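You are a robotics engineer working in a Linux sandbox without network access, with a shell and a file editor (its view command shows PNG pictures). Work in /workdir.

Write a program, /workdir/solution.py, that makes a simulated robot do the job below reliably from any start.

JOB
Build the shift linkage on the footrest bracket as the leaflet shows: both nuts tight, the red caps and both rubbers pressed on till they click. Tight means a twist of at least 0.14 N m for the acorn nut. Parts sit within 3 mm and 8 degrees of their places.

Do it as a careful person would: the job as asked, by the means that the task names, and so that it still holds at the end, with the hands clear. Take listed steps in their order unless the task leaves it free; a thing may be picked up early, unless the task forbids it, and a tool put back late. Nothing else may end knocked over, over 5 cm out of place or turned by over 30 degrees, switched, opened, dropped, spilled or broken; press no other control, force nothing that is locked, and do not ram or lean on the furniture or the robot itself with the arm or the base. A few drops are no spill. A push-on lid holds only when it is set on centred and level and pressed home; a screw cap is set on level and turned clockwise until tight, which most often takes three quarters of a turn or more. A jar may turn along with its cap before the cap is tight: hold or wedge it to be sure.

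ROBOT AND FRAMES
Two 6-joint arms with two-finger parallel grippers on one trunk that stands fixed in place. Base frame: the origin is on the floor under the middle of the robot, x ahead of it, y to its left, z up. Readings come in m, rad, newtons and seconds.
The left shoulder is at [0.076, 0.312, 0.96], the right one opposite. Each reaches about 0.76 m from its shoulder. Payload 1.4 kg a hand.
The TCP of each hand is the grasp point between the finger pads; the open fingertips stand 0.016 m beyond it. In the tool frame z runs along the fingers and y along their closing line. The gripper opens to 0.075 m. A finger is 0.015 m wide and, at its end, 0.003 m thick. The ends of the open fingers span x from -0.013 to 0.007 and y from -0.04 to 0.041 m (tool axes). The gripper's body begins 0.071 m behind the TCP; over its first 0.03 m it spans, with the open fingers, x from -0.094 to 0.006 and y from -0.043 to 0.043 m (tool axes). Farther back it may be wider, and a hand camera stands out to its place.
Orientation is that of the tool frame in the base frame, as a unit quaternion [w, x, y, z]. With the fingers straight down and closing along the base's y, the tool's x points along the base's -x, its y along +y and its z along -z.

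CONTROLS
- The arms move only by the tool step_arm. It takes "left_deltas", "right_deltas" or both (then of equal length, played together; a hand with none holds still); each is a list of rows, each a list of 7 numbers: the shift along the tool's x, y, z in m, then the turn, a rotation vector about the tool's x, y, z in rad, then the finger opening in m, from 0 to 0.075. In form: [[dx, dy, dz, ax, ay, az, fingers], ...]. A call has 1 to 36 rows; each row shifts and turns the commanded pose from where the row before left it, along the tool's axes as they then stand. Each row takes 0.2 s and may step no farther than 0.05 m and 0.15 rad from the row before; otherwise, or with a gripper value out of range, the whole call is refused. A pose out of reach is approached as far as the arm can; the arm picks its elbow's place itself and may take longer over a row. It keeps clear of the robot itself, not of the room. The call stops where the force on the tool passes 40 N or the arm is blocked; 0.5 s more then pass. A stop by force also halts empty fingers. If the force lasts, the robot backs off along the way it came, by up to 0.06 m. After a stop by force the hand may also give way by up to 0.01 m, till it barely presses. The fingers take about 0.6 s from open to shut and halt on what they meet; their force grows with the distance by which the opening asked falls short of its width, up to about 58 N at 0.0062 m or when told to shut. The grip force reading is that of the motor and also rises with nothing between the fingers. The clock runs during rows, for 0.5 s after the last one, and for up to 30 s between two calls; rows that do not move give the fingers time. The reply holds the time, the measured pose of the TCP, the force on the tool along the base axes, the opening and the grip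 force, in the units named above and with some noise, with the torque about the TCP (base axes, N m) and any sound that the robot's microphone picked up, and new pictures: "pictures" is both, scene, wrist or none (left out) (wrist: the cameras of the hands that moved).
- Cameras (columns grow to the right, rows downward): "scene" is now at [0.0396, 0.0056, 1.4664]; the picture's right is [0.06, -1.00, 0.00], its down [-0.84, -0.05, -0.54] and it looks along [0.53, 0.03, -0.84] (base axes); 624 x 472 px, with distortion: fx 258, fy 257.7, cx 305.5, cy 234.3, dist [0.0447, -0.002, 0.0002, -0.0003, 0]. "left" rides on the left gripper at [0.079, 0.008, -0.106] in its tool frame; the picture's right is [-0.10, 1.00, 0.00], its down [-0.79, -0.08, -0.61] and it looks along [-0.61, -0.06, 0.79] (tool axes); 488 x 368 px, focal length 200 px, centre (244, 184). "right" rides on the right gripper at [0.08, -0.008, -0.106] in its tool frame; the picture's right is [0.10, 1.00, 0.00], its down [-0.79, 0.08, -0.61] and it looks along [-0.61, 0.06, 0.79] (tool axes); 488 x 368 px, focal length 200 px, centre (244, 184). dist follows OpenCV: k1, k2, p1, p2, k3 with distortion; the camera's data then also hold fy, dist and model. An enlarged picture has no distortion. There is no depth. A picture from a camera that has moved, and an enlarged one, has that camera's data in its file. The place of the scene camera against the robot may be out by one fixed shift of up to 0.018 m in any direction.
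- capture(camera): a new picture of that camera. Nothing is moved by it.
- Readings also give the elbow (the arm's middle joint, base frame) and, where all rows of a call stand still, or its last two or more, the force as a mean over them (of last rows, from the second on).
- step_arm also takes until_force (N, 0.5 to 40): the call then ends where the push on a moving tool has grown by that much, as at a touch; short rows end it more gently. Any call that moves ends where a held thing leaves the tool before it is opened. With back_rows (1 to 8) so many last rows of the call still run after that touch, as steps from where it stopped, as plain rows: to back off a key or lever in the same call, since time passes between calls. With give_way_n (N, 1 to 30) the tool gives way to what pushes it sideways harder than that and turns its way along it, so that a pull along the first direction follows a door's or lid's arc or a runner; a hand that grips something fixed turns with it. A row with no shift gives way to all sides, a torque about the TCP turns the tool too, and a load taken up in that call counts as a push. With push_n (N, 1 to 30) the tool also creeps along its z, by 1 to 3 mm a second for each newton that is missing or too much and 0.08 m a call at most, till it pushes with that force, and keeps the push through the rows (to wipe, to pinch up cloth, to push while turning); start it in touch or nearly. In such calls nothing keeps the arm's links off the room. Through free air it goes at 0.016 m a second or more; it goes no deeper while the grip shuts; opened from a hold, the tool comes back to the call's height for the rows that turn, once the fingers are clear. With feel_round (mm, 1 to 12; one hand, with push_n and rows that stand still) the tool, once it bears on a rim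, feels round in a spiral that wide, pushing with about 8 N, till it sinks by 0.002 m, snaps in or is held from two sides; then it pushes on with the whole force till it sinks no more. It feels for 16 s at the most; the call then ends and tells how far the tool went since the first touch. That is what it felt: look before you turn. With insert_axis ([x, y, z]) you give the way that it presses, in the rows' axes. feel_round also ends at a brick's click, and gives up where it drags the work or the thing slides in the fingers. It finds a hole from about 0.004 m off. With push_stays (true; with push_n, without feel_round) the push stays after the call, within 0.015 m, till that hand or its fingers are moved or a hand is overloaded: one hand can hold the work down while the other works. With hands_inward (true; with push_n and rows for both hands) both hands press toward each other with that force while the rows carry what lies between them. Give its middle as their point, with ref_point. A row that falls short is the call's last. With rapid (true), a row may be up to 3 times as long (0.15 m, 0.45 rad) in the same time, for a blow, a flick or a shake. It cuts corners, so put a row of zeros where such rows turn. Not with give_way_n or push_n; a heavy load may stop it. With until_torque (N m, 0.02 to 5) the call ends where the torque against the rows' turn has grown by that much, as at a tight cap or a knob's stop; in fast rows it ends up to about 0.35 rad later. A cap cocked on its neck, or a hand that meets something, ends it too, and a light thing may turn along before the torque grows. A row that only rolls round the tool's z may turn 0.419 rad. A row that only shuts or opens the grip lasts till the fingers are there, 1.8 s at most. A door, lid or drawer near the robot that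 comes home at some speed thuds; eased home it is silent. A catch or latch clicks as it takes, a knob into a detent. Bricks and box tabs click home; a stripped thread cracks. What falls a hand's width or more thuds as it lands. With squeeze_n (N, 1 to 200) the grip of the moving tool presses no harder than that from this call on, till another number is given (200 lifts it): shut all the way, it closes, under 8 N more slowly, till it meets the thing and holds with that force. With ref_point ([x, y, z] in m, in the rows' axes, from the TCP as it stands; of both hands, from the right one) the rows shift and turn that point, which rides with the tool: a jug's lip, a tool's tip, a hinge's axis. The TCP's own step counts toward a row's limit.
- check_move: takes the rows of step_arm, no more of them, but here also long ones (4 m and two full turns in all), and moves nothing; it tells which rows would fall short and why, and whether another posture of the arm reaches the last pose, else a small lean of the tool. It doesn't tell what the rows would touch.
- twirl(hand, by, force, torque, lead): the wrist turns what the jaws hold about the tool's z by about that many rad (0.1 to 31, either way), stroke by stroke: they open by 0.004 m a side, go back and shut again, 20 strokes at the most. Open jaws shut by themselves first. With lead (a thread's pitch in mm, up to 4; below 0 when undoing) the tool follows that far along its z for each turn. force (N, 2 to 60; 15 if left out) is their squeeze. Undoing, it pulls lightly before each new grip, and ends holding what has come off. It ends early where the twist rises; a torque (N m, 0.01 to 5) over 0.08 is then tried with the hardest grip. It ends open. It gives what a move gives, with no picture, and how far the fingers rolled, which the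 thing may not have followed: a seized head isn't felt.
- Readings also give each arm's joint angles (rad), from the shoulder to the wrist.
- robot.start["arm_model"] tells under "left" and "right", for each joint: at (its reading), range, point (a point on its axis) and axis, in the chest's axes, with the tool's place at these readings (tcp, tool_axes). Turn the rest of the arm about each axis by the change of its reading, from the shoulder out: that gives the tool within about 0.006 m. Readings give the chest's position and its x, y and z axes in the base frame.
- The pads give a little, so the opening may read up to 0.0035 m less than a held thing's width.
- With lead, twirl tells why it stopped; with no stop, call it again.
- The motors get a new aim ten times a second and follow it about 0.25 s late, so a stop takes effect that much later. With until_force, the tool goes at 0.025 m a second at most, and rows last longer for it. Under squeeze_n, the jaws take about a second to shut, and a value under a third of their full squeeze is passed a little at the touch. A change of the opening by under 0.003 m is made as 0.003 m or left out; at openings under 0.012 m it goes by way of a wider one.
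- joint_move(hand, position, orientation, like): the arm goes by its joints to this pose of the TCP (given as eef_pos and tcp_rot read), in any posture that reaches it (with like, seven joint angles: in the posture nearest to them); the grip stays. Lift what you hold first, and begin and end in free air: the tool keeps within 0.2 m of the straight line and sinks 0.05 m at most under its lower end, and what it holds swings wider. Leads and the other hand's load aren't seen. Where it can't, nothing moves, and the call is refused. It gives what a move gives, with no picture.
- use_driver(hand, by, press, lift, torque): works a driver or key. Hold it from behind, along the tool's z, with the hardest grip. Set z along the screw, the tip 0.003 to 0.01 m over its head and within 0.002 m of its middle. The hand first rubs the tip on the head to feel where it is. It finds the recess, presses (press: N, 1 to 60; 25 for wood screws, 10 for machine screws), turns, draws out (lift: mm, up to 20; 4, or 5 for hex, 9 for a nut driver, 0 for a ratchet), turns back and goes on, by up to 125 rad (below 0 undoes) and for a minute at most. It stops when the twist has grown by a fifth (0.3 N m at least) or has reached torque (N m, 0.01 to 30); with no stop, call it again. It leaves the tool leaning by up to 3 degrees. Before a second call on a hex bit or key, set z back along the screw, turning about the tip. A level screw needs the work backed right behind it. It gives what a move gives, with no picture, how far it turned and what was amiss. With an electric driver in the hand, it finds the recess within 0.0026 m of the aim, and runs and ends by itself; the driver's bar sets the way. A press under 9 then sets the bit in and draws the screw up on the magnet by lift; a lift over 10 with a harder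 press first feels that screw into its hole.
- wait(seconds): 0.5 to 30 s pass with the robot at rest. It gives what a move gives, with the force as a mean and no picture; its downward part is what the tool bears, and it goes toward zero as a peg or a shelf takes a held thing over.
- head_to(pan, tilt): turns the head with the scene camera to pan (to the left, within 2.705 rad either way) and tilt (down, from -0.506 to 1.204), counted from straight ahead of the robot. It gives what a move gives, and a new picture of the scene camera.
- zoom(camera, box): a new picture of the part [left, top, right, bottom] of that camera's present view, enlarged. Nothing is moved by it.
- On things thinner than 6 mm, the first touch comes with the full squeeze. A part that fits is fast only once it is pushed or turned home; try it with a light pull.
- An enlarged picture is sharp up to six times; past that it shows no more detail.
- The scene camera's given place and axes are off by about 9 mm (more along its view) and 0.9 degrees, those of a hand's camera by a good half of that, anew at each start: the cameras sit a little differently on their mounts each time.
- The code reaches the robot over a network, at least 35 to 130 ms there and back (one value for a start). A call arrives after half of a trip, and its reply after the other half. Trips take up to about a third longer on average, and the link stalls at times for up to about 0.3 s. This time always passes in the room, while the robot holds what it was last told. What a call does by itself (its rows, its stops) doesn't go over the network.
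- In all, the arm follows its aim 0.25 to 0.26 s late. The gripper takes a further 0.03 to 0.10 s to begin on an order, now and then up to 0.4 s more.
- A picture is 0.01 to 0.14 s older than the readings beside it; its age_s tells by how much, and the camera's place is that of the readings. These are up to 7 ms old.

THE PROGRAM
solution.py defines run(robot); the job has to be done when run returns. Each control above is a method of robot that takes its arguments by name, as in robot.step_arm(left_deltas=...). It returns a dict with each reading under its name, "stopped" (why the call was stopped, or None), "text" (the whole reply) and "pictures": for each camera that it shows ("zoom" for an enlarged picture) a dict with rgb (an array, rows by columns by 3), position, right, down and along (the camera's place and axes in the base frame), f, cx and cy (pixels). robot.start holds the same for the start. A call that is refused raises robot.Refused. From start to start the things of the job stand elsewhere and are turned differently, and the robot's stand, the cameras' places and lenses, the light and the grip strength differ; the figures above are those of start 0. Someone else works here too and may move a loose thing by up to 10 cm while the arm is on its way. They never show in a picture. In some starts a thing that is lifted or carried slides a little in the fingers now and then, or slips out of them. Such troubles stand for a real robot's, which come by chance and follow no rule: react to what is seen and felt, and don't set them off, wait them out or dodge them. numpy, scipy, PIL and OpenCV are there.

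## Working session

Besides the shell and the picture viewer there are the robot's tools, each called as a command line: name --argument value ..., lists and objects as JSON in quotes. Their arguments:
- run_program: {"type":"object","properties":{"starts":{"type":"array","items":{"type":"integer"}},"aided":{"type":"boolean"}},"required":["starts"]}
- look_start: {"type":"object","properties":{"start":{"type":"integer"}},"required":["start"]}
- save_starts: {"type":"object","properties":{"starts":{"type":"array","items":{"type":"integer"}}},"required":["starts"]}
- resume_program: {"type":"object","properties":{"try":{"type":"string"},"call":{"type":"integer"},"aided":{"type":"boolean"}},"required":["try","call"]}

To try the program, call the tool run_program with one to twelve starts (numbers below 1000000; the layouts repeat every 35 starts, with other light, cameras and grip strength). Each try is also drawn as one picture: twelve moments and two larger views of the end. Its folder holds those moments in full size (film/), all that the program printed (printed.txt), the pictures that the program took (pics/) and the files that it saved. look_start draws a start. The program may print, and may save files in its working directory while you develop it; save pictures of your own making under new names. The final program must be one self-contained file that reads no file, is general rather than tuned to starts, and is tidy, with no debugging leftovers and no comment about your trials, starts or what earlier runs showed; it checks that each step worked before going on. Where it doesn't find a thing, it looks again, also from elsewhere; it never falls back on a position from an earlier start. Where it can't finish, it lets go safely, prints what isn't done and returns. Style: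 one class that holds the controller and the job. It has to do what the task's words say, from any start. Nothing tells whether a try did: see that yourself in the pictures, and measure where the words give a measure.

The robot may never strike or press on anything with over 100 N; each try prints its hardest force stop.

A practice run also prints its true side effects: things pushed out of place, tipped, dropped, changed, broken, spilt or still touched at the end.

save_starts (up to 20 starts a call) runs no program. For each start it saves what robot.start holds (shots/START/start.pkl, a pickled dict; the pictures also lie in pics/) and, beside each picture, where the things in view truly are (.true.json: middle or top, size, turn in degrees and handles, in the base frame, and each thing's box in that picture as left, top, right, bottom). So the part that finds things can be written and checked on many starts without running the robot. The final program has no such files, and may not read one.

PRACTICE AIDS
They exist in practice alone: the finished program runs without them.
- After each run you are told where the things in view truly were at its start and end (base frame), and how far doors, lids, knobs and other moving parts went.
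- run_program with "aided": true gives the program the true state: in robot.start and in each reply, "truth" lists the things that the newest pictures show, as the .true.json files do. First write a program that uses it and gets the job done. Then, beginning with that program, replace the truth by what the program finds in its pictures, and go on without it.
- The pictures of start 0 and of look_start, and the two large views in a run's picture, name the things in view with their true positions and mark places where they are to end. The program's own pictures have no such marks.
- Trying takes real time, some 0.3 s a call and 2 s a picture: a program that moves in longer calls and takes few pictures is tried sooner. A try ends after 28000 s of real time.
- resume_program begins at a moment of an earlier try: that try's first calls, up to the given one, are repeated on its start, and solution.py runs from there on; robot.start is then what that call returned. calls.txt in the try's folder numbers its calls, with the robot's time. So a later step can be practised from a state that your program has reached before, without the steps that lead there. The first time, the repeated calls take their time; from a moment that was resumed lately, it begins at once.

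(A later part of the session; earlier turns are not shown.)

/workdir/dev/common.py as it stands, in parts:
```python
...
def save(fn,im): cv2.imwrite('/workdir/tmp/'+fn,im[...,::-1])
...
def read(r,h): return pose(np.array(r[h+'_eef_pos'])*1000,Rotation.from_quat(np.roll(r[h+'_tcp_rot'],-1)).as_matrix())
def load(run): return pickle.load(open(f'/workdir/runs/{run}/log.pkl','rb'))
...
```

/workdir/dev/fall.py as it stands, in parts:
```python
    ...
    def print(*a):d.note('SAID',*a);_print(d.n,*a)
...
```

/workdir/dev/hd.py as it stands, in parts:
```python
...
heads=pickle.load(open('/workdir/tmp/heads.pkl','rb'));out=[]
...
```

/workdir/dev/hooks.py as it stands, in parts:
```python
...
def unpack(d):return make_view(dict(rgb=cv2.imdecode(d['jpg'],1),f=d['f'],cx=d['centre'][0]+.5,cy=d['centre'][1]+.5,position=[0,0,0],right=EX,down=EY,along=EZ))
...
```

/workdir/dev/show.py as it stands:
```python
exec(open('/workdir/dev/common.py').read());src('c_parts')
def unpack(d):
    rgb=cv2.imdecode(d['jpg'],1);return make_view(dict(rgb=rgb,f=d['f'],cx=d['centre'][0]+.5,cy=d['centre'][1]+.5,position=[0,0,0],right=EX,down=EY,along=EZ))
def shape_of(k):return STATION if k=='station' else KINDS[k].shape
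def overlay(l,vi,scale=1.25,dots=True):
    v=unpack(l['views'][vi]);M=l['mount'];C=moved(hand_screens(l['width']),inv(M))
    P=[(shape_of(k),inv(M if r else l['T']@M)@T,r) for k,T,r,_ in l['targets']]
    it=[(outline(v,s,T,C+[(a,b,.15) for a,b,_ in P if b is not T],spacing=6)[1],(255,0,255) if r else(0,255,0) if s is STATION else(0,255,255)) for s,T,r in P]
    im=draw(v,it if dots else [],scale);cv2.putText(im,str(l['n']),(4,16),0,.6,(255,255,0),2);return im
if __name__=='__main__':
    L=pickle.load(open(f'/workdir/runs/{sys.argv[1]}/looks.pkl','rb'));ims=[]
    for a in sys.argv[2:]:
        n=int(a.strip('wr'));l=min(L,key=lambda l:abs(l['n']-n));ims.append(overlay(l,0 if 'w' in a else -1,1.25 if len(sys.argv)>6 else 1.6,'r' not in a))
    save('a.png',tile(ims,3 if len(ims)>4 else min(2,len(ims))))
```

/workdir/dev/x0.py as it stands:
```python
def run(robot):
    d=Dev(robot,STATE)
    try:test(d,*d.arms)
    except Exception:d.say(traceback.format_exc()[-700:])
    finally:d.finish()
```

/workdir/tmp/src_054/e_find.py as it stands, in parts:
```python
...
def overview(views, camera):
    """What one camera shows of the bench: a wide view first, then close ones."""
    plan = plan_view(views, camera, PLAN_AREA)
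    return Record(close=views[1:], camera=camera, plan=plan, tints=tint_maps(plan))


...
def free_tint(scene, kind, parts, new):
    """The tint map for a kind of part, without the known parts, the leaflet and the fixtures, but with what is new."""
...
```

```bash
cd /workdir; cat src/c_parts.py src/h_steps.py; cat tmp/q28.py; cat tmp/why.py; cat dev/fg.py; cat tmp/t3.py; cat dev/ff.py
```

```text
# ---------------------------------------------------------------- the station, the parts, the hand

PIVOT, SHAFT, POST = (-5, 40), (-5, -100), (20, 100)
CRANK = 45
TOE = (75, -30)
ROD_ENDS = np.array([[0, 70, 0], [0, -70, 0]])
TRAY = (-125, 175, -330, 330)
MAT_LEVEL = -4
PERCHES = {"rod": (120, -10, 16), "washer": (-75, 255, 14)}


def casting_outline(inset):
    return np.vstack([circle(21.31 - inset, SHAFT, 10, (181, 354)), circle(23.27 - inset, POST, 10, (-6, 148)),
                      [inset - 28.56, 44.49]])


def fixture_solids():
    return [
        solid(rectangle(109.41, 269.42), 1.57, 14),
        solid(casting_outline(0), 14, 21.52),
        solid(casting_outline(0), 21.52, 23.90, casting_outline(1.8), rims="", sides=False),
        *[cylinder(16.18, 23.90, 26, centre) for centre in (PIVOT, SHAFT, POST)],
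        *[cylinder(7.02, 23.90, 27.06, (0, y), corners=6, rims="h", sides=False) for y in (-5, -55)],
        *stud(5.05, 26, 55.77, PIVOT, 0.98),
        solid(rectangle(12.12, 12.12, SHAFT), 26, 42.67, rims="h"),
        *stud(5.05, 42.67, 55.77, SHAFT, 0.98),
        *stud(8.85, 26, 106.57, POST, 4, top=6.25),
        solid(rectangle(35.03, 169.97, (120, -10)), 1.57, 8),
        *[solid(rectangle(25.78, 19.76, (120, y)), 8, 16.05, rims="h") for y in (60, -80)],
        solid(rectangle(39.91, 39.91, (-75, 255)), 1.57, 8),
        solid(rectangle(28, 16, (-75, 255)), 8, 14, rims="", sides=False)]


def rim_solids():
    solids = []
    for out, half, yaw in ((147.15, 310, 0), (147.15, 310, 180), (327.17, 130, 90), (327.17, 130, 270)):
        side = pose([25, 0, 5.02]) @ turn(EZ, yaw * DEG) @ pose([out, 0, 0])
        solids += [cylinder(2.33, -half, half, corners=12, rims="", at=side @ turn(EX, np.pi / 2)),
                   solid(rectangle(1.6, 2 * half), -9, 0, at=side, rims="", sides=False)]
    return solids


def bushing_solids():
    return [cylinder(14, 0, 3.8), cylinder(8.95, 3.8, 15.8), cylinder(5.35, 0, 15.8, bore=True)]


def lever_solids():
    return [cylinder(17.9, 0, 11.9), cylinder(9.3, 0, 11.9, bore=True),
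            bar(CRANK, 7.5, 11.5, np.pi), bar(np.hypot(*TOE), 7.5, 11.5, np.arctan2(*TOE[::-1])),
            *stud(3, 11.5, 27.7, (-CRANK, 0), 0.6), *stud(4.95, 11.5, 47.6, TOE, 2.5, top=3.4)]


def washer_solids():
    return [cylinder(13.9, 0, 2.9), cylinder(5.9, 0, 2.9, bore=True)]


def arm_solids():
    return [cylinder(15.95, 0, 18.5), solid(rectangle(12.5, 12.5), 0, 18.5, bore=True),
            bar(CRANK, 7.8, 15.5, np.pi), *stud(2.9, 15.5, 32.6, (-CRANK, 0), 0.6)]


def nut_solids():
    angles = np.linspace(0, 1.45, 6)
    return [cylinder(10.95, 0, 10.6, corners=6),
            cylinder(10.95, 10.6, 10.8, top=10.3, corners=6, rims="h", sides=False),
            *dome(9.15 * np.cos(angles), 10.8 + 8.1 * np.sin(angles)), cylinder(5.2, 0, 10, rims="l", bore=True)]


def rod_solids():
    ends = ROD_ENDS[:, :2]
    return [*[cylinder(8.9, 0, 8, end) for end in ends], *[cylinder(3.4, 0, 8, end, bore=True) for end in ends],
            *[solid(rectangle(7.0, 16, (0, y)), 0.9, 7.1) for y in (54, -54)],
            cylinder(3.2, -46, 46, corners=16, at=pose([0, 0, 4]) @ turn(EX, np.pi / 2), rims="")]


def cap_solids():
    return [cylinder(7.5, 0, 11.7), *dome((7.5, 3.8, 0.7), (11.7, 13.7, 14)), cylinder(3.2, 0, 9, rims="l", bore=True)]


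def rubber_solids(radius, core, bore, chamfer, ribs, neck, lip, length, crown):
    return [*[cylinder(radius, low, high, corners=24) for low, high in ribs],
            cylinder(chamfer, 0, ribs[0][0], top=radius, corners=24, rims="l"),
            cylinder(core, 1, neck, corners=24, rims=""), cylinder(bore, 0, 10, corners=24, rims="l", bore=True),
            cylinder(core, neck, lip, top=radius, corners=24, rims="h"),
            cylinder(radius, lip, length, top=crown, corners=24, rims="h")]


def peg_rubber_solids():
    ribs = [(1.7, 6.5)] + [(3.05 + 8.66 * k, 6.5 + 8.66 * k) for k in range(1, 9)]
    return rubber_solids(16.95, 15.65, 10.4, 16.1, ribs, 80, 85.2, 87.3, 13.9)


def toe_rubber_solids():
    ribs = [(1.35 + 7.75 * k, 4.5 + 7.75 * k) for k in range(5)]
    return rubber_solids(11, 9.75, 6.4, 10, ribs, 39.4, 41.1, 43.1, 8.1)


LENS, GAZE = np.array([79.5, 0, -106]), np.array([-0.61, 0, 0.79])
FINGER_LAYERS = [  # z, then the back in x and the inner and outer face in y; the front is at x = 6
    (16, -4.74, 0, 2.37), (14, -6.67, 0, 3.05), (4, -16.16, 0, 4.84), (-8, -26.8, 0.63, 6.91),
    (-14, -32.2, 1.02, 8.7), (-22, -39.6, 1.52, 12.11), (-34, -50.12, 2.24, 17.15), (-44, -60.28, 2.86, 21.34)]


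def finger_solids(side, opening=0):
    outlines = [np.array([[6, outer], [back, outer], [back, inner], [6, inner]])[::side] * [1, side]
                + [0, side * opening / 2] for _, back, inner, outer in FINGER_LAYERS]
    return [solid(outlines[k + 1], FINGER_LAYERS[k + 1][0], FINGER_LAYERS[k][0], outlines[k], rims="" if k else "h")
            for k in range(len(outlines) - 1)]


FIXTURES = make_shape(fixture_solids())
STATION = make_shape(fixture_solids() + rim_solids())
FINGERS = {side: make_shape(finger_solids(side)) for side in (1, -1)}
PALM = make_shape([solid(rectangle(100, 130, (-44, 0)), -200, -44)])


def hand_screens(opening):
    return [(FINGERS[side], pose([0, side * opening / 2, 0]), -0.7) for side in (1, -1)] + [(PALM, EYE, -0.7)]


def box_points(low, high, spacing):
    axes = [np.linspace(a, b, int(np.ceil((b - a) / spacing)) + 1) for a, b in zip(low, high)]
    points = np.array(list(product(*axes)))
    return points[(np.isclose(points, low) | np.isclose(points, high)).any(1)]


BODY_POINTS = np.vstack([box_points((-100, -55, -100), (8, 55, -53), 24),
                         box_points((-80, -38, -240), (-8, 38, -120), 40),
                         apply(pose(LENS) @ turn(EY, -0.66), box_points((-60, -21, -14), (13, 21, 13), 22))])


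def finger_points():
    layers, points = np.array(FINGER_LAYERS)[::-1], []
    for z in (16, 11, 5, -2, -10, -19, -28, -37, -45):
        back, inner, outer = (np.interp(z, layers[:, 0], layers[:, k]) for k in (1, 2, 3))
        points += product(np.linspace(back, 6, int((6 - back) / (7 if z > -5 else 12)) + 2),
                          np.outer([-1, 1], [inner + 0.01, outer]).ravel(), [z])
    return np.array(points)


HAND_POINTS = np.vstack([finger_points(), BODY_POINTS])
HAND_MARGINS = np.digitize(-HAND_POINTS[:, 2], [5, 40])


def hand_points(opening):
    outward = np.sign(HAND_POINTS[:, 1:2]) * (HAND_POINTS[:, 2:] > -50) * EY
    return HAND_POINTS + np.multiply.outer(opening, outward) / 2


LEANS = (-20, -10, 0, 10, 20, 30, 38, 45)


def rest(width, tips, yaws=(0,), spots=((0, 0),), leans=LEANS, lying=EYE, rolls=(EYE,), cost=0):
    """Grips that take a part from where it stands or lies on level ground.

    Of the fingertips' heights and their spots, the earlier ones are preferred.
    """
    grips, costs = [], []
    for (i, tip), (j, spot), yaw, lean, roll in product(enumerate(tips), enumerate(spots), yaws, leans, rolls):
        fingers = roll @ pose([*spot, tip + 0.8 * bool(lean)]) @ downward(yaw * DEG, lean * DEG)
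        grips.append(inv(lying) @ fingers @ pose([-0.5 - 7 * np.sin(lean * DEG), 0, -16]))
        costs.append(cost + 0.5 * i + 0.3 * j + 2 * (1 + fingers[2, 2]))
    return Record(pose=lying, widths=np.full(len(grips), width), grips=np.array(grips), costs=np.array(costs))


def eye_in_view(way):
    """Makes those grips of the rod dearer that leave an eye at the upper edge of the hand's picture, or beyond."""
    sights = apply(inv(way.grips), ROD_ENDS + 4 * EZ) - LENS
    upward = np.arctan2(sights[..., 0], sights[..., 2]).max(1) - np.arctan2(GAZE[0], GAZE[2])
    way.costs = way.costs + np.interp(upward / DEG, (37, 42, 45, 47), (0, 0.7, 1.5, 8))
    return way


def on_side(axis_height, length):
    return pose([-length / 2, 0, axis_height]) @ turn(EY, np.pi / 2)


def both_ways(*yaws):
    return [yaw + half for yaw in yaws for half in (0, 180)]


ROUND = 24


def turns(count):
    return turn(EZ, np.arange(count) * 2 * np.pi / count)


def make_way(T, symmetry, two_ended, fallen=False):
    """How a part rests: turned tells whether its heading matters, lying whether its ends can be mixed up."""
    lying = two_ended and abs(T[2, 2]) < 0.5
    return Record(pose=T, fallen=fallen, lying=lying, turned=symmetry < ROUND or lying or fallen)


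def with_grips(way, rests, shape):
    """Gives a way those grips of some rests in which the open hand does not touch the part."""
    grips, widths, costs = (np.concatenate([vars(each)[name] for each in rests])
                            for name in ("grips", "widths", "costs"))
    points = apply(grips, hand_points(widths + 10))
    free = np.all([(points @ s.faces.T - s.offsets > 2).any(-1)
                   | (np.linalg.norm(points - s.middle, axis=-1) > s.radius + 2) for s in shape.solids], (0, 2))
    way.grips, way.widths, way.costs = grips[free], widths[free], costs[free]
    return way


def make_kind(solids, symmetry, squeeze, *ways, two_ended=False, soft=0, tumbles=(), handles=()):
    """A kind of part, with a list of rests for each way in which it comes.

    One that is two-ended looks much the same from its open and its closed end, and soft is the diameter of
    one that gives in a grip. tumbles are the tilts and spins, in degrees, at which it may lie after a fall,
    and handles the middles and diameters of round places to take it by then.
    """
    shape = make_shape(solids)
    middle = pose(-shape.points.mean(0))
    fallen = [turn(EY, tilt * DEG) @ turn(EZ, spin * DEG) @ middle for tilt, spin in tumbles]
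    return Record(shape=shape, symmetry=symmetry, squeeze=squeeze, two_ended=two_ended, soft=soft, handles=handles,
                  ways=[with_grips(make_way(rests[0].pose, symmetry, two_ended), rests, shape) for rests in ways],
                  tumbles=[make_way(on_ground(shape, T), symmetry, two_ended, True) for T in fallen])


def on_ground(shape, T):
    return raised(T, -apply(T, shape.points)[:, 2].min())


def fallen_way(kind, T):
    """The way of a part that lies askew at T, with grips across its handles besides the usual ones."""
    way = make_way(turn(EZ, -np.arctan2(T[1, 2], T[0, 2])) @ pose(R=T[:3, :3]), kind.symmetry, kind.two_ended, True)
    rests = [kind.ways[0]]
    for k, (middle, width) in enumerate(kind.handles):
        x, y, z = apply(way.pose, middle)
        rests.append(rest(width, [z - 5.5, z - 3], both_ways(0), [(x, y)], lying=way.pose, cost=0.7 * k))
    points = apply(way.pose, kind.shape.points)
    (x, y, z), length = (points.min(0) + points.max(0)) / 2, np.ptp(points[:, 0])
    if np.ptp(points[:, 1]) < 30:
        rests.append(rest(length, [z - 4], both_ways(90), [(x, y)], lying=way.pose, cost=1))
    return with_grips(way, rests, kind.shape)


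ROD_ROLLS = pose([0, 0, 4]) @ turn(EY, np.arange(-40, 41, 10) * DEG) @ pose([0, 0, -4])
KINDS = {
    "bushing": make_kind(bushing_solids(), ROUND, 30, [rest(17.6, [8.5, 10.5, 6.5])],
                         tumbles=[(25, 0), (55, 0), (113, 0), (180, 0)],
                         handles=[((0, 0, 10), 17.6), ((0, 0, 2), 27.7)]),
    "lever": make_kind(lever_solids(), 1, 45, [rest(35.7, [2.5, 5], both_ways(-40, -25, -10, 5, 20))],
                       tumbles=[(0, 0), (90, 104), (90, -61), (139, -87)],
                       handles=[((0, 0, 6), 35.7), ((*TOE, 30), 9.8), ((-CRANK, 0, 21), 5.9)]),
    "washer": make_kind(washer_solids(), ROUND, 25, [rest(27.6, [-1, 0.5], leans=(-10, 0, 10, 20))],
                        tumbles=[(20, 0), (40, 0), (65, 0)], handles=[((0, 0, 1.5), 27.6)]),
    "arm": make_kind(arm_solids(), 1, 45, [rest(31.7, [5, 9], both_ways(-40, -20, 0, 20, 40))],
                     tumbles=[(0, 0), (90, 101), (90, -101), (166, 0)],
                     handles=[((0, 0, 9), 31.7), ((-CRANK, 0, 25), 5.7)]),
    "nut": make_kind(nut_solids(), 6, 30, [rest(19, [3.5, 6])],
                     tumbles=[(90, 30), (120, 30), (160, 0)], handles=[((0, 0, 6), 21)]),
    "rod": make_kind(rod_solids(), 2, 45,
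                     [eye_in_view(rest(6.2, [-2, 0.5], [-90], [(0, y) for y in (0, 9, -9, 18, -18, 34, -34)],
                                       leans=(-10, 0, 10, 20, 30), rolls=ROD_ROLLS))],
                     tumbles=[(0, 0)]),
    "cap": make_kind(cap_solids(), ROUND, 12, [rest(14.9, [4, 6, 7.5])],
                     two_ended=True, tumbles=[(90, 0), (170, 0)], handles=[((0, 0, 6.5), 14.9)]),
    "peg rubber": make_kind(peg_rubber_solids(), ROUND, 20,
                            [rest(33, [4, 9, 12], both_ways(0), [(12, 0), (24, 0), (0, 0)], (-30, *LEANS),
                                  on_side(16.3, 87))],
                            [rest(33, [58])], two_ended=True, soft=33.9),
    "toe rubber": make_kind(toe_rubber_solids(), ROUND, 15,
                            [rest(21, [2, 5], both_ways(0), [(3, 0), (9, 0)], (-30, *LEANS), on_side(10.5, 43)),
                             rest(43, [2, 6, 9], both_ways(90), lying=on_side(10.5, 43), cost=1.5)],
                            [rest(21, [22])], two_ended=True, soft=22),
}


def make_part(kind, T, way=None):
    """A part; score and merit tell how well the hand's and the head's camera last saw it there.

    Its lead is the point that goes onto a stud, and landing is where that point last came to rest over its seat.
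    """
    return Record(kind=kind, shape=KINDS[kind].shape, pose=T, surveyed=T, way=way,
                  lead=np.zeros(3), landing=np.zeros(3), score=0.0, merit=0.0, trust=0.0,
                  doubt=None, astray=None, fast=False, presses=0)


def shape_in_grip(part, width):
    """A soft part is squashed between the pads, which give way themselves under a deeper dent."""
    kind = KINDS[part.kind]
    dent = np.interp(kind.soft - width, (0, 1.8, 4.6), (0, 1.8, 2.8))
    return squashed(kind.shape, part.pose[1, :3], 1 - dent / kind.soft) if dent else kind.shape


def mouth(part, T):
    """Where the part's hole opens, in the tool frame that T leads to; of the rod's eyes, the one by the camera."""
    ends = ROD_ENDS if part.kind == "rod" else np.zeros((1, 3))
    return max(apply(T @ part.pose, ends + 4 * EZ), key=lambda point: point[0])


def ground_level(x, y):
    return 0 if TRAY[0] < x < TRAY[1] and TRAY[2] < y < TRAY[3] else MAT_LEVEL


# ---------------------------------------------------------------- the job

def make_step(name, kind, on, seat, entry, snug=None, short=0, turns=None):
    """A part that goes down a stud to its seat, which is given in the frame of an earlier step's part.

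    The stud stands entry above the seat and fits closely from snug down; the hand lets go short of the seat.
    The part may go on at so many turns of heading.
    """
    return Record(name=name, kind=kind, on=on, seat=pose(seat), entry=entry, snug=snug or entry, short=short,
                  rise=entry - short + 20, turns=turns or KINDS[kind].symmetry)


STEPS = [
    make_step("bushing", "bushing", None, (*PIVOT, 26), 29.8),
    make_step("lever", "lever", None, (*PIVOT, 30), 25.8, snug=12),
    make_step("washer", "washer", None, (*PIVOT, 42), 13.8, short=5),
    make_step("shift arm", "arm", None, (*SHAFT, 26), 29.8, snug=16.7),
    make_step("pivot nut", "nut", None, (*PIVOT, 45), 10.8, turns=ROUND),
    make_step("shaft nut", "nut", None, (*SHAFT, 45), 10.8, turns=ROUND),
    make_step("rod", "rod", "shift arm", (-CRANK, 70, 16), 16.3, turns=1),
    make_step("lever's cap", "cap", "lever", (-CRANK, 0, 20), 8.9),
    make_step("shift arm's cap", "cap", "shift arm", (-CRANK, 0, 24), 9.4),
    make_step("peg rubber", "peg rubber", None, (*POST, 26), 80.5, short=15),
    make_step("toe rubber", "toe rubber", "lever", (*TOE, 12), 35.6, short=8),
]


PLAN_AREA = (-190, 370, -460, 460)
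CALIBRATION_STANCES = [((-70, 110, 170), -0.2, 0.25), ((-90, -40, 110), -0.9, 0.1), ((-100, -60, 100), 0.4, 0.6),
                       ((-10, 230, 150), -1.3, 0.3), ((-70, -30, 170), -0.3, 0.8)]
LOOKOUTS = [((-60, 230, 170), 0, 0), ((30, 210, 170), 0, 0.35)]
TRIES = 14
STROKE = 60 * DEG
TAPS = [(0, 4), (0, 7), (1.2, 5), (-1.2, 5), (0, 12), (2.4, 6), (-2.4, 6)]  # shift of the aim, push in N
TIGHT = 0.14
PUSH_FITS = ("cap", "peg rubber", "toe rubber")
GAINS = np.repeat((0.65, 0.45), 3)
SPRING = 0.5  # N for each mm by which the tool is aimed into what it touches
SEARCH_ORDER = ["cap", "bushing", "lever", "peg rubber", "arm", "rod", "toe rubber", "washer", "nut"]
HELD_DOUBT = spread((1, 0.3, 1), (0.008, 0.03, 0.02))
SLIDE_DOUBT = spread((3, 0.3, 3), (0.02, 0.1, 0.03))
LOOSE_LEVER_DOUBT = spread((0.05, 0.05, 0.2), (0.02, 0.03, 0.04))
SWIVEL_DOUBT = spread(0.01, (0.0001, 0.0001, 0.03))
HEADING_DOUBT = spread((1, 1, 0.01), (0.0001, 0.0001, 0.03))
LEVER_ASTRAY = spread(0, (0, 0, 0.1))


__name__='x';exec(open('/workdir/dev/ff.py').read());exec(open('/workdir/tmp/t3.py').read().split('\n',1)[1])
L={l['n']:l for l in pickle.load(open('/workdir/runs/054_start25/looks.pkl','rb'))};ims=[]
for n,vi in((25,0),(100,1),(103,1),(58,1)):
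    l=L[n];v=unpack(l['views'][vi]);sh=make_shape(finger_solids(1,l['width'])+finger_solids(-1,l['width']));M=l['mount']
    f=target(sh,EYE);match([v],M,spread(.01,.0001),EYE,[f],(),(2,));s0=f.score
    guesses=[inv(M@pose([0,0,d])) for d in(-12,-8,-4,0,4,8,12)];N,_=find_carrier([v],M,spread(6,.006),EYE,[f],(),guesses,.11*v.f)
    print(n,l['width'],round(s0,2),round(f.score,2),M[:3,3].round(1),N[:3,3].round(1),(gap(M,N)[3:]/DEG).round(1))
    ims.append(draw(v,[(outline(v,sh,inv(M),(),spacing=5)[1],(255,0,255)),(outline(v,sh,inv(N),(),spacing=5)[1],(0,255,0))],1.6))
save('a.png',tile(ims,2))
# why.py run:checkpoint kind : why no grip
__name__='x';exec(open('/workdir/dev/ff.py').read());exec(open('/workdir/tmp/t3.py').read().split('\n',1)[1])
for a in sys.argv[1:]:
    run,key,name=a.split(':');F=fitter(run,key);step=[s for s in STEPS if s.name==name][0]
    print(a,[(p.kind[:3],*middle_of(p).round().astype(int).tolist(),round(heading(p.pose)/DEG)) for p in F.loose], inv(F.arms[0].base)[:3,3].round())
    part=[p for p in F.loose if p.kind==step.kind][0];F.update_maps(without=[part]);K=KINDS[part.kind];w=part.way
    T=(part.pose@turns(K.symmetry)@w.grips[:,None]);W=np.broadcast_to(w.widths[:,None],T.shape[:2]).ravel();T=T.reshape(-1,4,4)
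    for arm in F.arms:
        q=joints_for(arm,T);pc=posture_cost(arm,q)+posture_cost(arm,joints_for(arm,raised(T,45)));ok=np.isfinite(pc)&(abs(T[:,2,1])<.7)&(T[:,2,2]<.05)
        c=stance_cost(arm,F.maps,T,W+8,45,W);print(' ',arm.hand,'of',len(T),'ik',np.isfinite(q).all(1).sum(),'reach',ok.sum(),'free',np.isfinite(c).sum(),c.min())
        rows=[]
        for i in np.flatnonzero(ok):
            P=apply(T[i],hand_points(W[i]+8));o=overhead(F.maps,P,HAND_MARGINS)-3.5*HAND_MARGINS;k=o.argmin()
            rows.append((o[k],f"    lean {np.arccos(-T[i,2,2])/DEG:.0f} tip {apply(T[i],[0,0,16])[2]:.1f} z {T[i,:3,2].round(2)} x {T[i,:3,0].round(2)} q3 {q[i,2]:.2f} worst {o[k]:.1f} {HAND_POINTS[k].round()} {P[k].round()} cost {c[i]:.1f}"))
        for r in sorted(rows,reverse=True)[:4]:print(r[1])
        goal=raised(F.seat(step),step.short)[None];pl=best_turns(arm,F.maps,goal,step.turns,w.grips,w.widths,(8,),step.rise,STROKE if part.kind=='nut' else 0);print('    place ok',np.isfinite(pl.cost).sum(),'of',pl.cost.size,pl.cost.min())
# fg.py run:checkpoint ... : redo the survey after a checkpoint, list candidates of the troubled kind, draw the best
__name__='x';exec(open('/workdir/dev/ff.py').read());exec(open('/workdir/tmp/t3.py').read().split('\n',1)[1]);ims=[];_rate=rate
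for a in sys.argv[1:]:
    r,key=a.split(':');n=pickle.load(open(f'/workdir/runs/{r}/checks.pkl','rb'))[key][0];F=fitter(r,key);h=[h for h in pickle.load(open(f'/workdir/runs/{r}/heads.pkl','rb')) if h['n']>n][0]
    F.first_scene=overview([unpack(v) for v in F.first['views']],F.first['head']);V=[unpack(v) for v in h['views']];F.head=h['head'];F.head_views=lambda:V;F.park=lambda a:0;R=[];t0=time.time()
    def rate(p,*a):_rate(p,*a);R.append(p)
    F.survey();sc=overview(V,F.head)
    for kind in F.troubled:
        T=[t for t in h['things'] if NAMES.get(t['name'])==kind];c=lambda p:apply(p.pose,(p.shape.points.max(0)+p.shape.points.min(0))/2)
        def err(p):t=min(T,key=lambda t:np.linalg.norm(np.array(t['centre'])*1000-h['S']-c(p)));return f"{p.merit:.2f} t{np.arccos(min(1,p.pose[2,2]))/DEG:.0f}/{t['tilt']} e{np.linalg.norm(np.array(t['centre'])*1000-h['S']-c(p)):.0f}"
        P=sorted([p for p in R if p.kind==kind],key=lambda p:-p.merit);print(a,f'{time.time()-t0:.0f}s',[err(p) for p in F.loose if p.kind==kind],'|',[err(p) for p in P[:7]])
        for p in [p for p in F.loose if p.kind==kind]:
            v=nearest_view(sc,p);u=project(v,apply(inv(F.head),c(p)));w=int(min(130,max(32,1.3*np.ptp(p.shape.points,axis=0).max())));k=160/w
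            im=cv2.resize(cv2.getRectSubPix(v.rgb,(2*w,2*w),tuple(map(float,u))),(320,320),interpolation=cv2.INTER_CUBIC);im=(255*(im/255)**.7).astype(np.uint8)
            for q in outline(v,p.shape,inv(F.head)@p.pose)[1]:cv2.circle(im,tuple(((q-u+w)*k).round().astype(int)),1,(0,255,0),-1)
            ims.append(im)
save('a.png',tile(ims,min(4,len(ims))))
exec(open('/workdir/dev/common.py').read());src('c_parts','e_find','f_arm','g_plan','h_steps','i_ctrl')
def fitter(run,key):
    st=pickle.load(open(f'/workdir/runs/{run}/checks.pkl','rb'))[str(key)][1];F=Fitter.__new__(Fitter);F.__dict__.update(st)
    for p in [*F.loose,*F.built.values(),*[a.held for a in F.arms if a.held]]:
        p.shape=KINDS[p.kind].shape
        for k,v in vars(make_part(p.kind,p.pose)).items():vars(p).setdefault(k,v)
        if p.way is not None and not getattr(p.way,'fallen',0):p.way=min(KINDS[p.kind].ways,key=lambda w:abs(w.pose-p.way.pose).sum())
    vars(F).setdefault('missed',[]);F.update_maps();return F
# ff.py k runs: survey with every kind in trouble on the last head views
exec(open('/workdir/dev/show.py').read().split("if __name__")[0]);src('e_find','f_arm','g_plan','h_steps','i_ctrl')
exec(open('/workdir/dev/truth.py').read().split('def from_truth')[0])
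def setup(h,first):
    F=Fitter.__new__(Fitter);F.head=h['head'];F.missed=[];F.built={n:make_part(k,T) for n,(k,T) in h['built'].items()};F.loose=[];F.arms=[]
    F.first_scene=overview([unpack(v) for v in first['views']],first['head']);F.head_views=lambda:[unpack(v) for v in h['views']];return F
SEARCH_ORDER[-2:]=['nut','washer']
if __name__=='__main__':
  for r in sys.argv[2:][int(sys.argv[1])::2]:
    r,_,k=r.partition(':');H=pickle.load(open(f'/workdir/runs/{r}/heads.pkl','rb'));h=H[int(k or -1)];F=setup(h,H[0]);F.troubled=set(KINDS);t0=time.time()
    R=[];_rate=rate
    def rate(p,*a):_rate(p,*a);R.append((p.kind,p.merit,p.way.fallen,middle_of(p),np.arccos(p.pose[2,2])/DEG))
    F.survey();rate=_rate;o=[]
    for p in F.loose:
        c=apply(p.pose,(p.shape.points.max(0)+p.shape.points.min(0))/2)
        t=min([t for t in h['things'] if NAMES.get(t['name'])==p.kind],key=lambda t:np.linalg.norm(np.array(t['centre'])*1000-h['S']-c));e=c-np.array(t['centre'])*1000+h['S']
        tilt=np.arccos(np.clip(p.pose[2,2],-1,1))/DEG;other=max([(m,a) for k,m,f,x,a in R if k==p.kind and abs(a-tilt)>20 and np.linalg.norm(x-middle_of(p))<30],default=(0,0))
        o.append(f"{p.kind[:3]} {p.merit:.2f} t{tilt:.0f}/{t['tilt']} vs {other[0]:.2f} t{other[1]:.0f}"+(f' e{e.round().astype(int).tolist()}' if np.linalg.norm(e)>2.5 else ''))
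    print(r,f'{time.time()-t0:.0f}s',F.unseen(),'|'.join(x for x in o if x[:3] not in('peg','toe')),flush=True)
```

```bash
cd /workdir; export OMP_NUM_THREADS=1; cat dev/hooks.py; cat dev/r1.py dev/fall.py dev/build.py; cat dev/common.py; ls runs | tail -30; ls runs/054_start25
```

```text
import pickle,json,time,traceback,base64,zlib,copy as _copy
np.set_printoptions(suppress=True,precision=2,linewidth=220)
U=np.array([1,1,1,DEG,DEG,DEG])
def fmt(v):return '['+' '.join(f'{x:.1f}' for x in np.ravel(v))+']'
LAST=[];_match=match
def match(views,carrier,doubt,mount,targets,screens=(),*a,**k):
    r=_match(views,carrier,doubt,mount,targets,screens,*a,**k)
    if targets[0].shape is STATION:LAST[:]=views,targets,r[0],screens
    return r
class Dev(Fitter):
    n=0;tag='';S=None;first=None
    def __init__(s,robot,state=None):
        s.looks=[];s.lines=[];s.things={};s.checks={};s.heads=[]
        if state is None:Fitter.__init__(s,robot)
        else:
            s.__dict__.update(pickle.loads(zlib.decompress(base64.b64decode(state))));s.robot=robot;s.clicks=0
            for p in [*s.loose,*s.built.values(),*[a.held for a in s.arms if a.held]]:
                p.shape=KINDS[p.kind].shape;p.astray=None;p.trust=getattr(p,'trust',0.);p.doubt=getattr(p,'doubt',{'lever':LOOSE_LEVER_DOUBT,'arm':SWIVEL_DOUBT}.get(p.kind))
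                for k,v in vars(make_part(p.kind,p.pose)).items():vars(p).setdefault(k,v)
                if p.way is not None and not getattr(p.way,'fallen',0):p.way=min(KINDS[p.kind].ways,key=lambda w:abs(w.pose-p.way.pose).sum())
            [vars(a).setdefault('score',0.) for a in s.arms];vars(s).setdefault('troubled',set());vars(s).setdefault('missed',[]);vars(s).setdefault('swings',0);s.first_scene=overview([unpack(v) for v in s.first['views']],s.first['head'])
            s.take_in(robot.start);s.update_maps()
    def note(s,*a):s.lines.append(f'{s.n:4d} '+' '.join(map(str,a)))
    def say(s,*a):s.note(*a);print(s.n,*a)
    def checkpoint(s,name):
        d={k:v for k,v in s.__dict__.items() if k not in('robot','looks','lines','checks','maps','seen','heads','call','truth','survey','first_scene','find')}
        d['readings']={k:v for k,v in s.readings.items() if k not in('pictures','text','arm_model','truth')}
        big=[s.first,s.clutter,s.things,*[x for K in KINDS.values() for x in(K.shape,*K.ways)],*[a.chain for a in s.arms]]
        s.checks[str(name)]=(s.n,_copy.deepcopy(d,{id(b):b for b in big}))
        if isinstance(name,str):s.note('CHECKPOINT',name)
    def call(s,name,**kw):
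        s.n+=1;r=Fitter.call(s,name,**kw)
        if name not in('zoom','capture'):
            h=kw.get('hand') or('left' if 'left_deltas' in kw else 'right');rows=np.array(kw.get(h+'_deltas',[[0]*7]));a=s.arms[h=='right']
            extra=[l for l in r['text'].split('\n') if not l.startswith(('time_s','left_','right_','chest','head pan','left joints','right joints','truth'))]
            s.note(name[:4],h[0],len(rows),'cmd',fmt(true_pose(a)[:3,:3]@rows[:,:3].sum(0)*1000),'at',fmt(true_pose(a)[:3,3]),'F',fmt(s.reading(a,'ft_force')),'T',s.reading(a,'torque'),'w',f"{s.reading(a,'width')*1000:.1f}/{s.reading(a,'grip_force'):.0f}",{k:v for k,v in kw.items() if 'deltas' not in k} or '',str(r['stopped'] or '')[:200],' '.join(extra)[:300])
        if r.get('truth'):
            s.truth=r['truth']
        return r
    def head_views(s):
        s.things={};call=s.call
        def spy(name,**kw):
            r=call(name,**kw)
            for t in r.get('truth') or []:s.things[t['name'],round(t['centre'][0],3),round(t['centre'][1],3)]=t
            return r
        s.call=spy
        try:V=Fitter.head_views(s)
        finally:del s.call
        if s.S is None and s.things:s.S=station_of({'truth':list(s.things.values())})
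        s.heads.append(dict(n=s.n,views=[pack(v) for v in V],head=s.head,S=s.S,things=list(s.things.values()),built={k:(p.kind,p.pose) for k,p in s.built.items()}))
        if s.clutter is None:s.first=s.heads[-1]
        return V
    def look(s,arm,part=None,close=True):
        T0=true_pose(arm);sc=Fitter.look(s,arm,part,close);V,tg,T,scr=LAST
        names=['station']+[p.kind for p in [*s.built.values(),*filter(None,[arm.held,part])]]
        s.looks.append(dict(n=s.n,hand=arm.hand,views=[pack(v) for v in V],T=T,mount=arm.mount,width=1000*s.reading(arm,'width'),targets=[(k,t.pose,t.riding,t.score) for k,t in zip(names,tg)],loose=bool(part)))
        o=f'    look sc {sc:.2f}/{tg[0].count} d {fmt(gap(T0,T)/U)} aim {aim_depth(arm):.1f}'
        if s.built:o+=' built '+' '.join(f'{p.score:.2f}' for p in s.built.values())
        if 'lever' in s.built:o+=f" lv {heading(s.built['lever'].pose)/DEG:.1f}"+(f"/{heading(s.built['shift arm'].pose)/DEG:.1f}" if 'shift arm' in s.built else '')
        if part:o+=f' {part.kind} {part.score:.2f} at {fmt(part.pose[:3,3])} {heading(part.pose)/DEG:.1f}'
        if arm.held:P=true_pose(arm)@arm.held.pose;o+=f' held {arm.held.score:.2f} slid {fmt(gap(arm.held.grip,arm.held.pose)/U)} at {fmt(P[:3,3])} tilt {fmt(P[:2,2]/DEG)} yaw {heading(P)/DEG:.1f}'
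        s.note(o+s.truly(arm));s.checkpoint(s.n);return sc
    def truly(s,arm):
        if not arm.held or s.S is None:return ''
        P=(true_pose(arm)@arm.held.pose)[:3,3];c=[t for t in getattr(s,'truth',[]) if NAMES.get(t['name'])==arm.held.kind]
        if not c:return ''
        t=min(c,key=lambda t:np.linalg.norm(np.array(t['centre'])*1000-s.S-P))
        return f" TRUE {fmt(np.array(t['centre'])*1000-s.S)} t{t['tilt']} y{t['yaw']+90}"
    def pick(s,part,plan):
        s.note('PICK',part.kind,plan.arm.hand,'cost',round(plan.cost,2),'relay' if plan.way else 'direct','from',fmt(part.pose[:3,3]),'z',fmt(plan.pick[:3,2]*10),'x',fmt(plan.pick[:3,0]*10),'place z',fmt(plan.place[:3,2]*10),'x',fmt(plan.place[:3,0]*10),'open',plan.opening)
        return Fitter.pick(s,part,plan)
    def place(s,step,plan):
        s.note('PLACE',step.name);Fitter.place(s,step,plan);b=s.built[step.name];s.note('BUILT',step.name,f'{b.score:.2f}',fmt(gap(s.seat(step),b.pose)/U),b.fast)
    def press_home(s,step):
        s.checkpoint('press '+step.name);s.note('PRESS',step.name);Fitter.press_home(s,step)
    def tap_on(s,arm,seat,height,enter,free):
        def spy(force):
            r=enter(force);s.note('TAP',force,r,fmt(arm.held.landing-height*EZ));return r
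        return Fitter.tap_on(s,arm,seat,height,spy,free)
    def carry_out(s,step):
        if step.name in s.built and s.built[step.name].fast:return
        s.checkpoint(step.name);s.note('STEP',step.name,f'cpu {time.process_time():.0f} sim {s.readings["time_s"]:.0f}');Fitter.carry_out(s,step);s.finish()
    def prepare(s):
        if s.head is None:Fitter.prepare(s)
    def survey(s):
        s.checkpoint(f'survey{s.n}');Fitter.survey(s);o=[]
        T=truth_parts(list(s.things.values()),s.S) if s.things and s.S is not None else []
        for p in s.loose:
            m=p.shape.points.mean(0);e=min([np.linalg.norm(apply(t.pose,m)-apply(p.pose,m)) for t in T if t.kind==p.kind],default=0)
            o.append(f'{p.kind[:3]} {p.merit:.2f}'+(f' t{p.trust:.2f}' if p.way.lying else f' F{np.arccos(p.pose[2,2])/DEG:.0f}' if p.way.fallen else '')+(f'({e:.0f}mm)' if e>3 else ''))
        s.note('SURVEY',*o,*[f'{k} {heading(s.built[k].pose)/DEG:.1f}' for k in('lever','shift arm') if k in s.built])
        if s.things and s.S is not None:s.note('TRUTH',*[f"{NAMES[t['name']][:3]}{fmt(np.array(t['centre'])*1000-s.S)}t{t['tilt']:.0f}"+(f"y{t['yaw']+90:.0f}" if NAMES[t['name']] in('lever','arm') else '') for t in s.things.values() if t['name'] in NAMES and (abs(t['centre'][0]*1000-s.S[0])<75 and abs(t['centre'][1]*1000-s.S[1])<140 or t['tilt']>3 and 'rubber' not in t['name'])])
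    def finish(s):
        open('log.txt','w').write('\n'.join(s.lines)+'\n');pickle.dump(s.looks,open('looks.pkl','wb'));pickle.dump(s.checks,open('checks.pkl','wb'));pickle.dump(s.heads,open('heads.pkl','wb'))
def pack(v):return dict(jpg=cv2.imencode('.jpg',v.rgb,[cv2.IMWRITE_JPEG_QUALITY,96,cv2.IMWRITE_JPEG_SAMPLING_FACTOR,cv2.IMWRITE_JPEG_SAMPLING_FACTOR_444])[1],f=v.f,centre=v.centre)
def unpack(d):return make_view(dict(rgb=cv2.imdecode(d['jpg'],1),f=d['f'],cx=d['centre'][0]+.5,cy=d['centre'][1]+.5,position=[0,0,0],right=EX,down=EY,along=EZ))
def station_of(r):
    for t in r['truth']:
        if t['name']=='washer rest':return np.array(t['centre'])*1000-[-75,255,7]
    for t in r['truth']:
        if t['name']=='shift rod':return np.array(t['centre'])*1000-[120,-10,20]
_print=print
def run(robot):
    global print
    d=Dev(robot,STATE);t0=time.time()
    def print(*a):d.note('SAID',*a);_print(d.n,*a)
    try:d.work()
    except Exception:print(traceback.format_exc()[-600:])
    finally:d.checkpoint('end');d.finish();_print(f'{time.time()-t0:.0f}s real {time.process_time():.0f}s cpu')
_print=print
def run(robot):
    global print
    d=Dev(robot,STATE);t0=time.time()
    def print(*a):d.note('SAID',*a);_print(d.n,*a)
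    def true(kind):return [f"{fmt(np.array(t['centre'])*1000-d.S)}t{t['tilt']:.0f}" for t in d.things.values() if NAMES.get(t['name'])==kind]
    try:
        d.prepare();d.checkpoint('ready');rng=np.random.default_rng(int(d.S[1]+d.S[0]+d.loose[0].pose[0,3])+3000)
        for kind in ['nut',*rng.permutation(['bushing','lever','arm','cap','cap','washer','rod'])[:3]]:
            kind=str(kind);K=KINDS[kind];step=[s for s in STEPS if s.kind==kind][0];d.troubled=set()
            try:
                d.clear_hands();part=d.find(kind)[0];d.update_maps(without=[part]);plan=None
                for tilt,h in ([(rng.choice([0,20]),40)]*4 if kind in PERCHES else [(rng.choice([30,80,115]),rng.choice([50,90])),(80,50),(70,50),(60,45),(45,60)]):
                    spots=np.array([[*(part.pose[:2,3]*rng.uniform(.55,.95)+rng.normal(0,15,2)),0] for _ in range(3)])
                    R=turn(EX,tilt*DEG)@(turns(1) if K.symmetry>2 else turn(EZ,np.array([0,25,-25,155,180,205])*DEG));R=raised(R,h-apply(R,K.shape.points)[...,2].min(-1))
                    goals=(pose(spots)[:,None,None]@turns(12)[:,None]@R).reshape(-1,4,4);goals=goals[overhead(d.maps,apply(goals,K.shape.points[::6]),3).min(1)>8]
                    P=transfers(d.arms,d.maps,K,part.way,part.pose[None],goals,K.symmetry,20) if len(goals) else 0
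                    if P:plan=min(P.values(),key=lambda p:p.cost);break
                if plan is None:d.say('no plan',kind);continue
                plan.way=None;d.pick(part,plan);d.travel(plan.arm,plan.place);d.open_hand(plan.arm,min(75,plan.width+22));d.back_off(plan.arm,40);d.troubled={kind}
            except RuntimeError as e:d.say('while dropping',kind,e);continue
            for k in range(6):
                try:
                    d.clear_hands();d.checkpoint(f'{kind}{k}');P=d.find(kind);F=[p for p in P if p.way.fallen]
                    d.say(kind,'true',*true(kind),'seen',*[f"{fmt(apply(p.pose,(p.shape.points.max(0)+p.shape.points.min(0))/2))}t{np.arccos(min(1,p.pose[2,2]))/DEG:.0f}m{p.merit:.2f}" for p in P])
                    if not F:break
                    d.find=lambda kind:F
                    try:d.transfer(step) if not step.on else d.transfer(Record(**{**vars(step),'on':None}))
                    finally:del d.find
                except RuntimeError as e:d.say(kind,e)
        d.clear_hands()
    except Exception:print(traceback.format_exc()[-600:])
    finally:d.finish();_print(f'{time.time()-t0:.0f}s real {time.process_time():.0f}s cpu')
import sys,glob,pickle,base64,zlib
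s='\n\n\n'.join(open(f).read().strip('\n') for f in sorted(glob.glob('/workdir/src/*.py')))+'\n'
if len(sys.argv)>1:
    s+='\n\n'+open('/workdir/dev/hooks.py').read()+open('/workdir/dev/truth.py').read()
    st=None
    if len(sys.argv)>3:
        n,b=pickle.load(open(glob.glob(f'/workdir/runs/{sys.argv[2]}*/checks.pkl')[0],'rb'))[sys.argv[3]];b.get('first') or b.update(first=pickle.load(open(glob.glob(f'/workdir/runs/{sys.argv[2]}*/heads.pkl')[0],'rb'))[1]);b=pickle.dumps(b);st=base64.b64encode(zlib.compress(b)).decode();print('call',n)
    s+=f'STATE={st!r}\n'+open(f'/workdir/dev/{sys.argv[1]}.py').read()
    if 'def run(' not in open(f'/workdir/dev/{sys.argv[1]}.py').read():s+=open('/workdir/dev/x0.py').read()
open('/workdir/solution.py','w').write(s)
import sys,pickle,glob,os,time,warnings
import numpy as np
np.set_printoptions(suppress=True,precision=2,linewidth=200)
def src(*names):
    for n in names: exec(compile(open(f'/workdir/src/{n}.py').read(),f'/workdir/src/{n}.py','exec'),globals())
def save(fn,im): cv2.imwrite('/workdir/tmp/'+fn,im[...,::-1])
def tile(ims,cols):
    h=max(i.shape[0] for i in ims);w=max(i.shape[1] for i in ims);rows=-(-len(ims)//cols)
    M=np.zeros((h*rows,w*cols,3),np.uint8)
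    for k,i in enumerate(ims):M[k//cols*h:k//cols*h+i.shape[0],k%cols*w:k%cols*w+i.shape[1]]=i
    return M
def draw(v,items,scale=1.5):
    im=cv2.resize(v.rgb,None,fx=scale,fy=scale,interpolation=cv2.INTER_CUBIC)
    for u,col in items:
        for p in u: cv2.circle(im,tuple(np.round(((p+.5)*scale-.5)*16).astype(int)),11,col,-1,cv2.LINE_AA,4)
    return im
def read(r,h): return pose(np.array(r[h+'_eef_pos'])*1000,Rotation.from_quat(np.roll(r[h+'_tcp_rot'],-1)).as_matrix())
def load(run): return pickle.load(open(f'/workdir/runs/{run}/log.pkl','rb'))
src('a_geom','b_shape','d_vision')
def plot(*ys,title='',size=(700,150)):
    im=np.full((size[1],size[0],3),255,np.uint8);lo=min(np.nanmin(y) for y in ys);hi=max(np.nanmax(y) for y in ys)+1e-9
    Y=lambda y:size[1]-8-(y-lo)/(hi-lo)*(size[1]-16)
    if lo<0<hi:cv2.line(im,(0,int(Y(0))),(size[0],int(Y(0))),(200,200,200))
    for y,c in zip(ys,[(0,0,220),(230,0,0),(0,150,0),(0,0,0),(200,120,0),(160,0,160)]):
        P=np.c_[np.linspace(45,size[0]-4,len(y)),Y(np.nan_to_num(np.array(y,float)))].round().astype(np.int32);cv2.polylines(im,[P],False,c,1,cv2.LINE_AA)
        for p in P:cv2.circle(im,tuple(p),1,c,-1)
    for t,o in((f'{hi:.2f}',(0,12)),(f'{lo:.2f}',(0,size[1]-4)),(title,(0,size[1]//2))):cv2.putText(im,t,o,0,.4,(0,0,0),1,cv2.LINE_AA)
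    im[-1]=0;return im

def station_of(r):
    for t in r['truth']:
        if t['name']=='washer rest':return np.array(t['centre'])*1000-[-75,255,7]
        if t['name']=='shift rod':return np.array(t['centre'])*1000-[120,-10,20]
052_start37
052_start38
052_start40
052_start42
052_start44
052_start45
052_start46
052_start49
053_start39
053_start41
053_start47
053_start48
053_start49
053_start50
053_start51
053_start52
053_start54
053_start81
054_start20
054_start21
054_start22
054_start23
054_start24
054_start25
054_start26
054_start27
054_start28
054_start29
old0
old1
calls.txt
checks.pkl
film
film.png
heads.pkl
log.txt
looks.pkl
printed.txt
solution.py
```

```bash
cd /workdir; export OMP_NUM_THREADS=1; cat > tmp/q29.py <<'E'
__name__='x';exec(open('/workdir/dev/ff.py').read());exec(open('/workdir/tmp/t3.py').read().split('\n',1)[1])
H=pickle.load(open('/workdir/runs/054_start26/heads.pkl','rb'));h=H[0]
V=[unpack(v) for v in h['views']];sc=overview(V,h['head'])
print([(t['name'],(np.array(t['centre'])*1000-h['S']).round()) for t in h['things']])
a=np.clip(sc.plan.tones,0,255).astype(np.uint8)
g=lambda m:np.dstack([(np.clip(m,0,1)*255).astype(np.uint8)]*3)
t=free_tint(sc,'arm',[],0*sc.tints['any'])
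save('a.png',np.hstack([a,g(sc.tints['any']),g(t)]))
E
python3 tmp/q29.py
```

```text
[('pivot bushing', array([-140.,  223.,    4.])), ('shift lever', array([ 47., 241.,  24.])), ('thrust washer', array([-75., 255.,  15.])), ('shift arm', array([ -75., -198.,   16.])), ('shift rod', array([120., -10.,  20.])), ('acorn nut', array([-15., 190.,   9.])), ('acorn nut', array([-104., -374.,    5.])), ('rod retaining cap', array([111., 310.,   7.])), ('rod retaining cap', array([ 164., -346.,    3.])), ('small toe rubber', array([ 111., -223.,   10.])), ('large foot peg rubber', array([ -70., -305.,   16.])), ('washer rest', array([-75., 255.,   7.])), ('lock spring', array([ -28., -540.,   12.])), ('outer release ramp', array([  28., -585.,    8.])), ('release parts board', array([   8., -530.,    6.])), ('adjuster nut', array([ -29., -460.,    8.]))]
```

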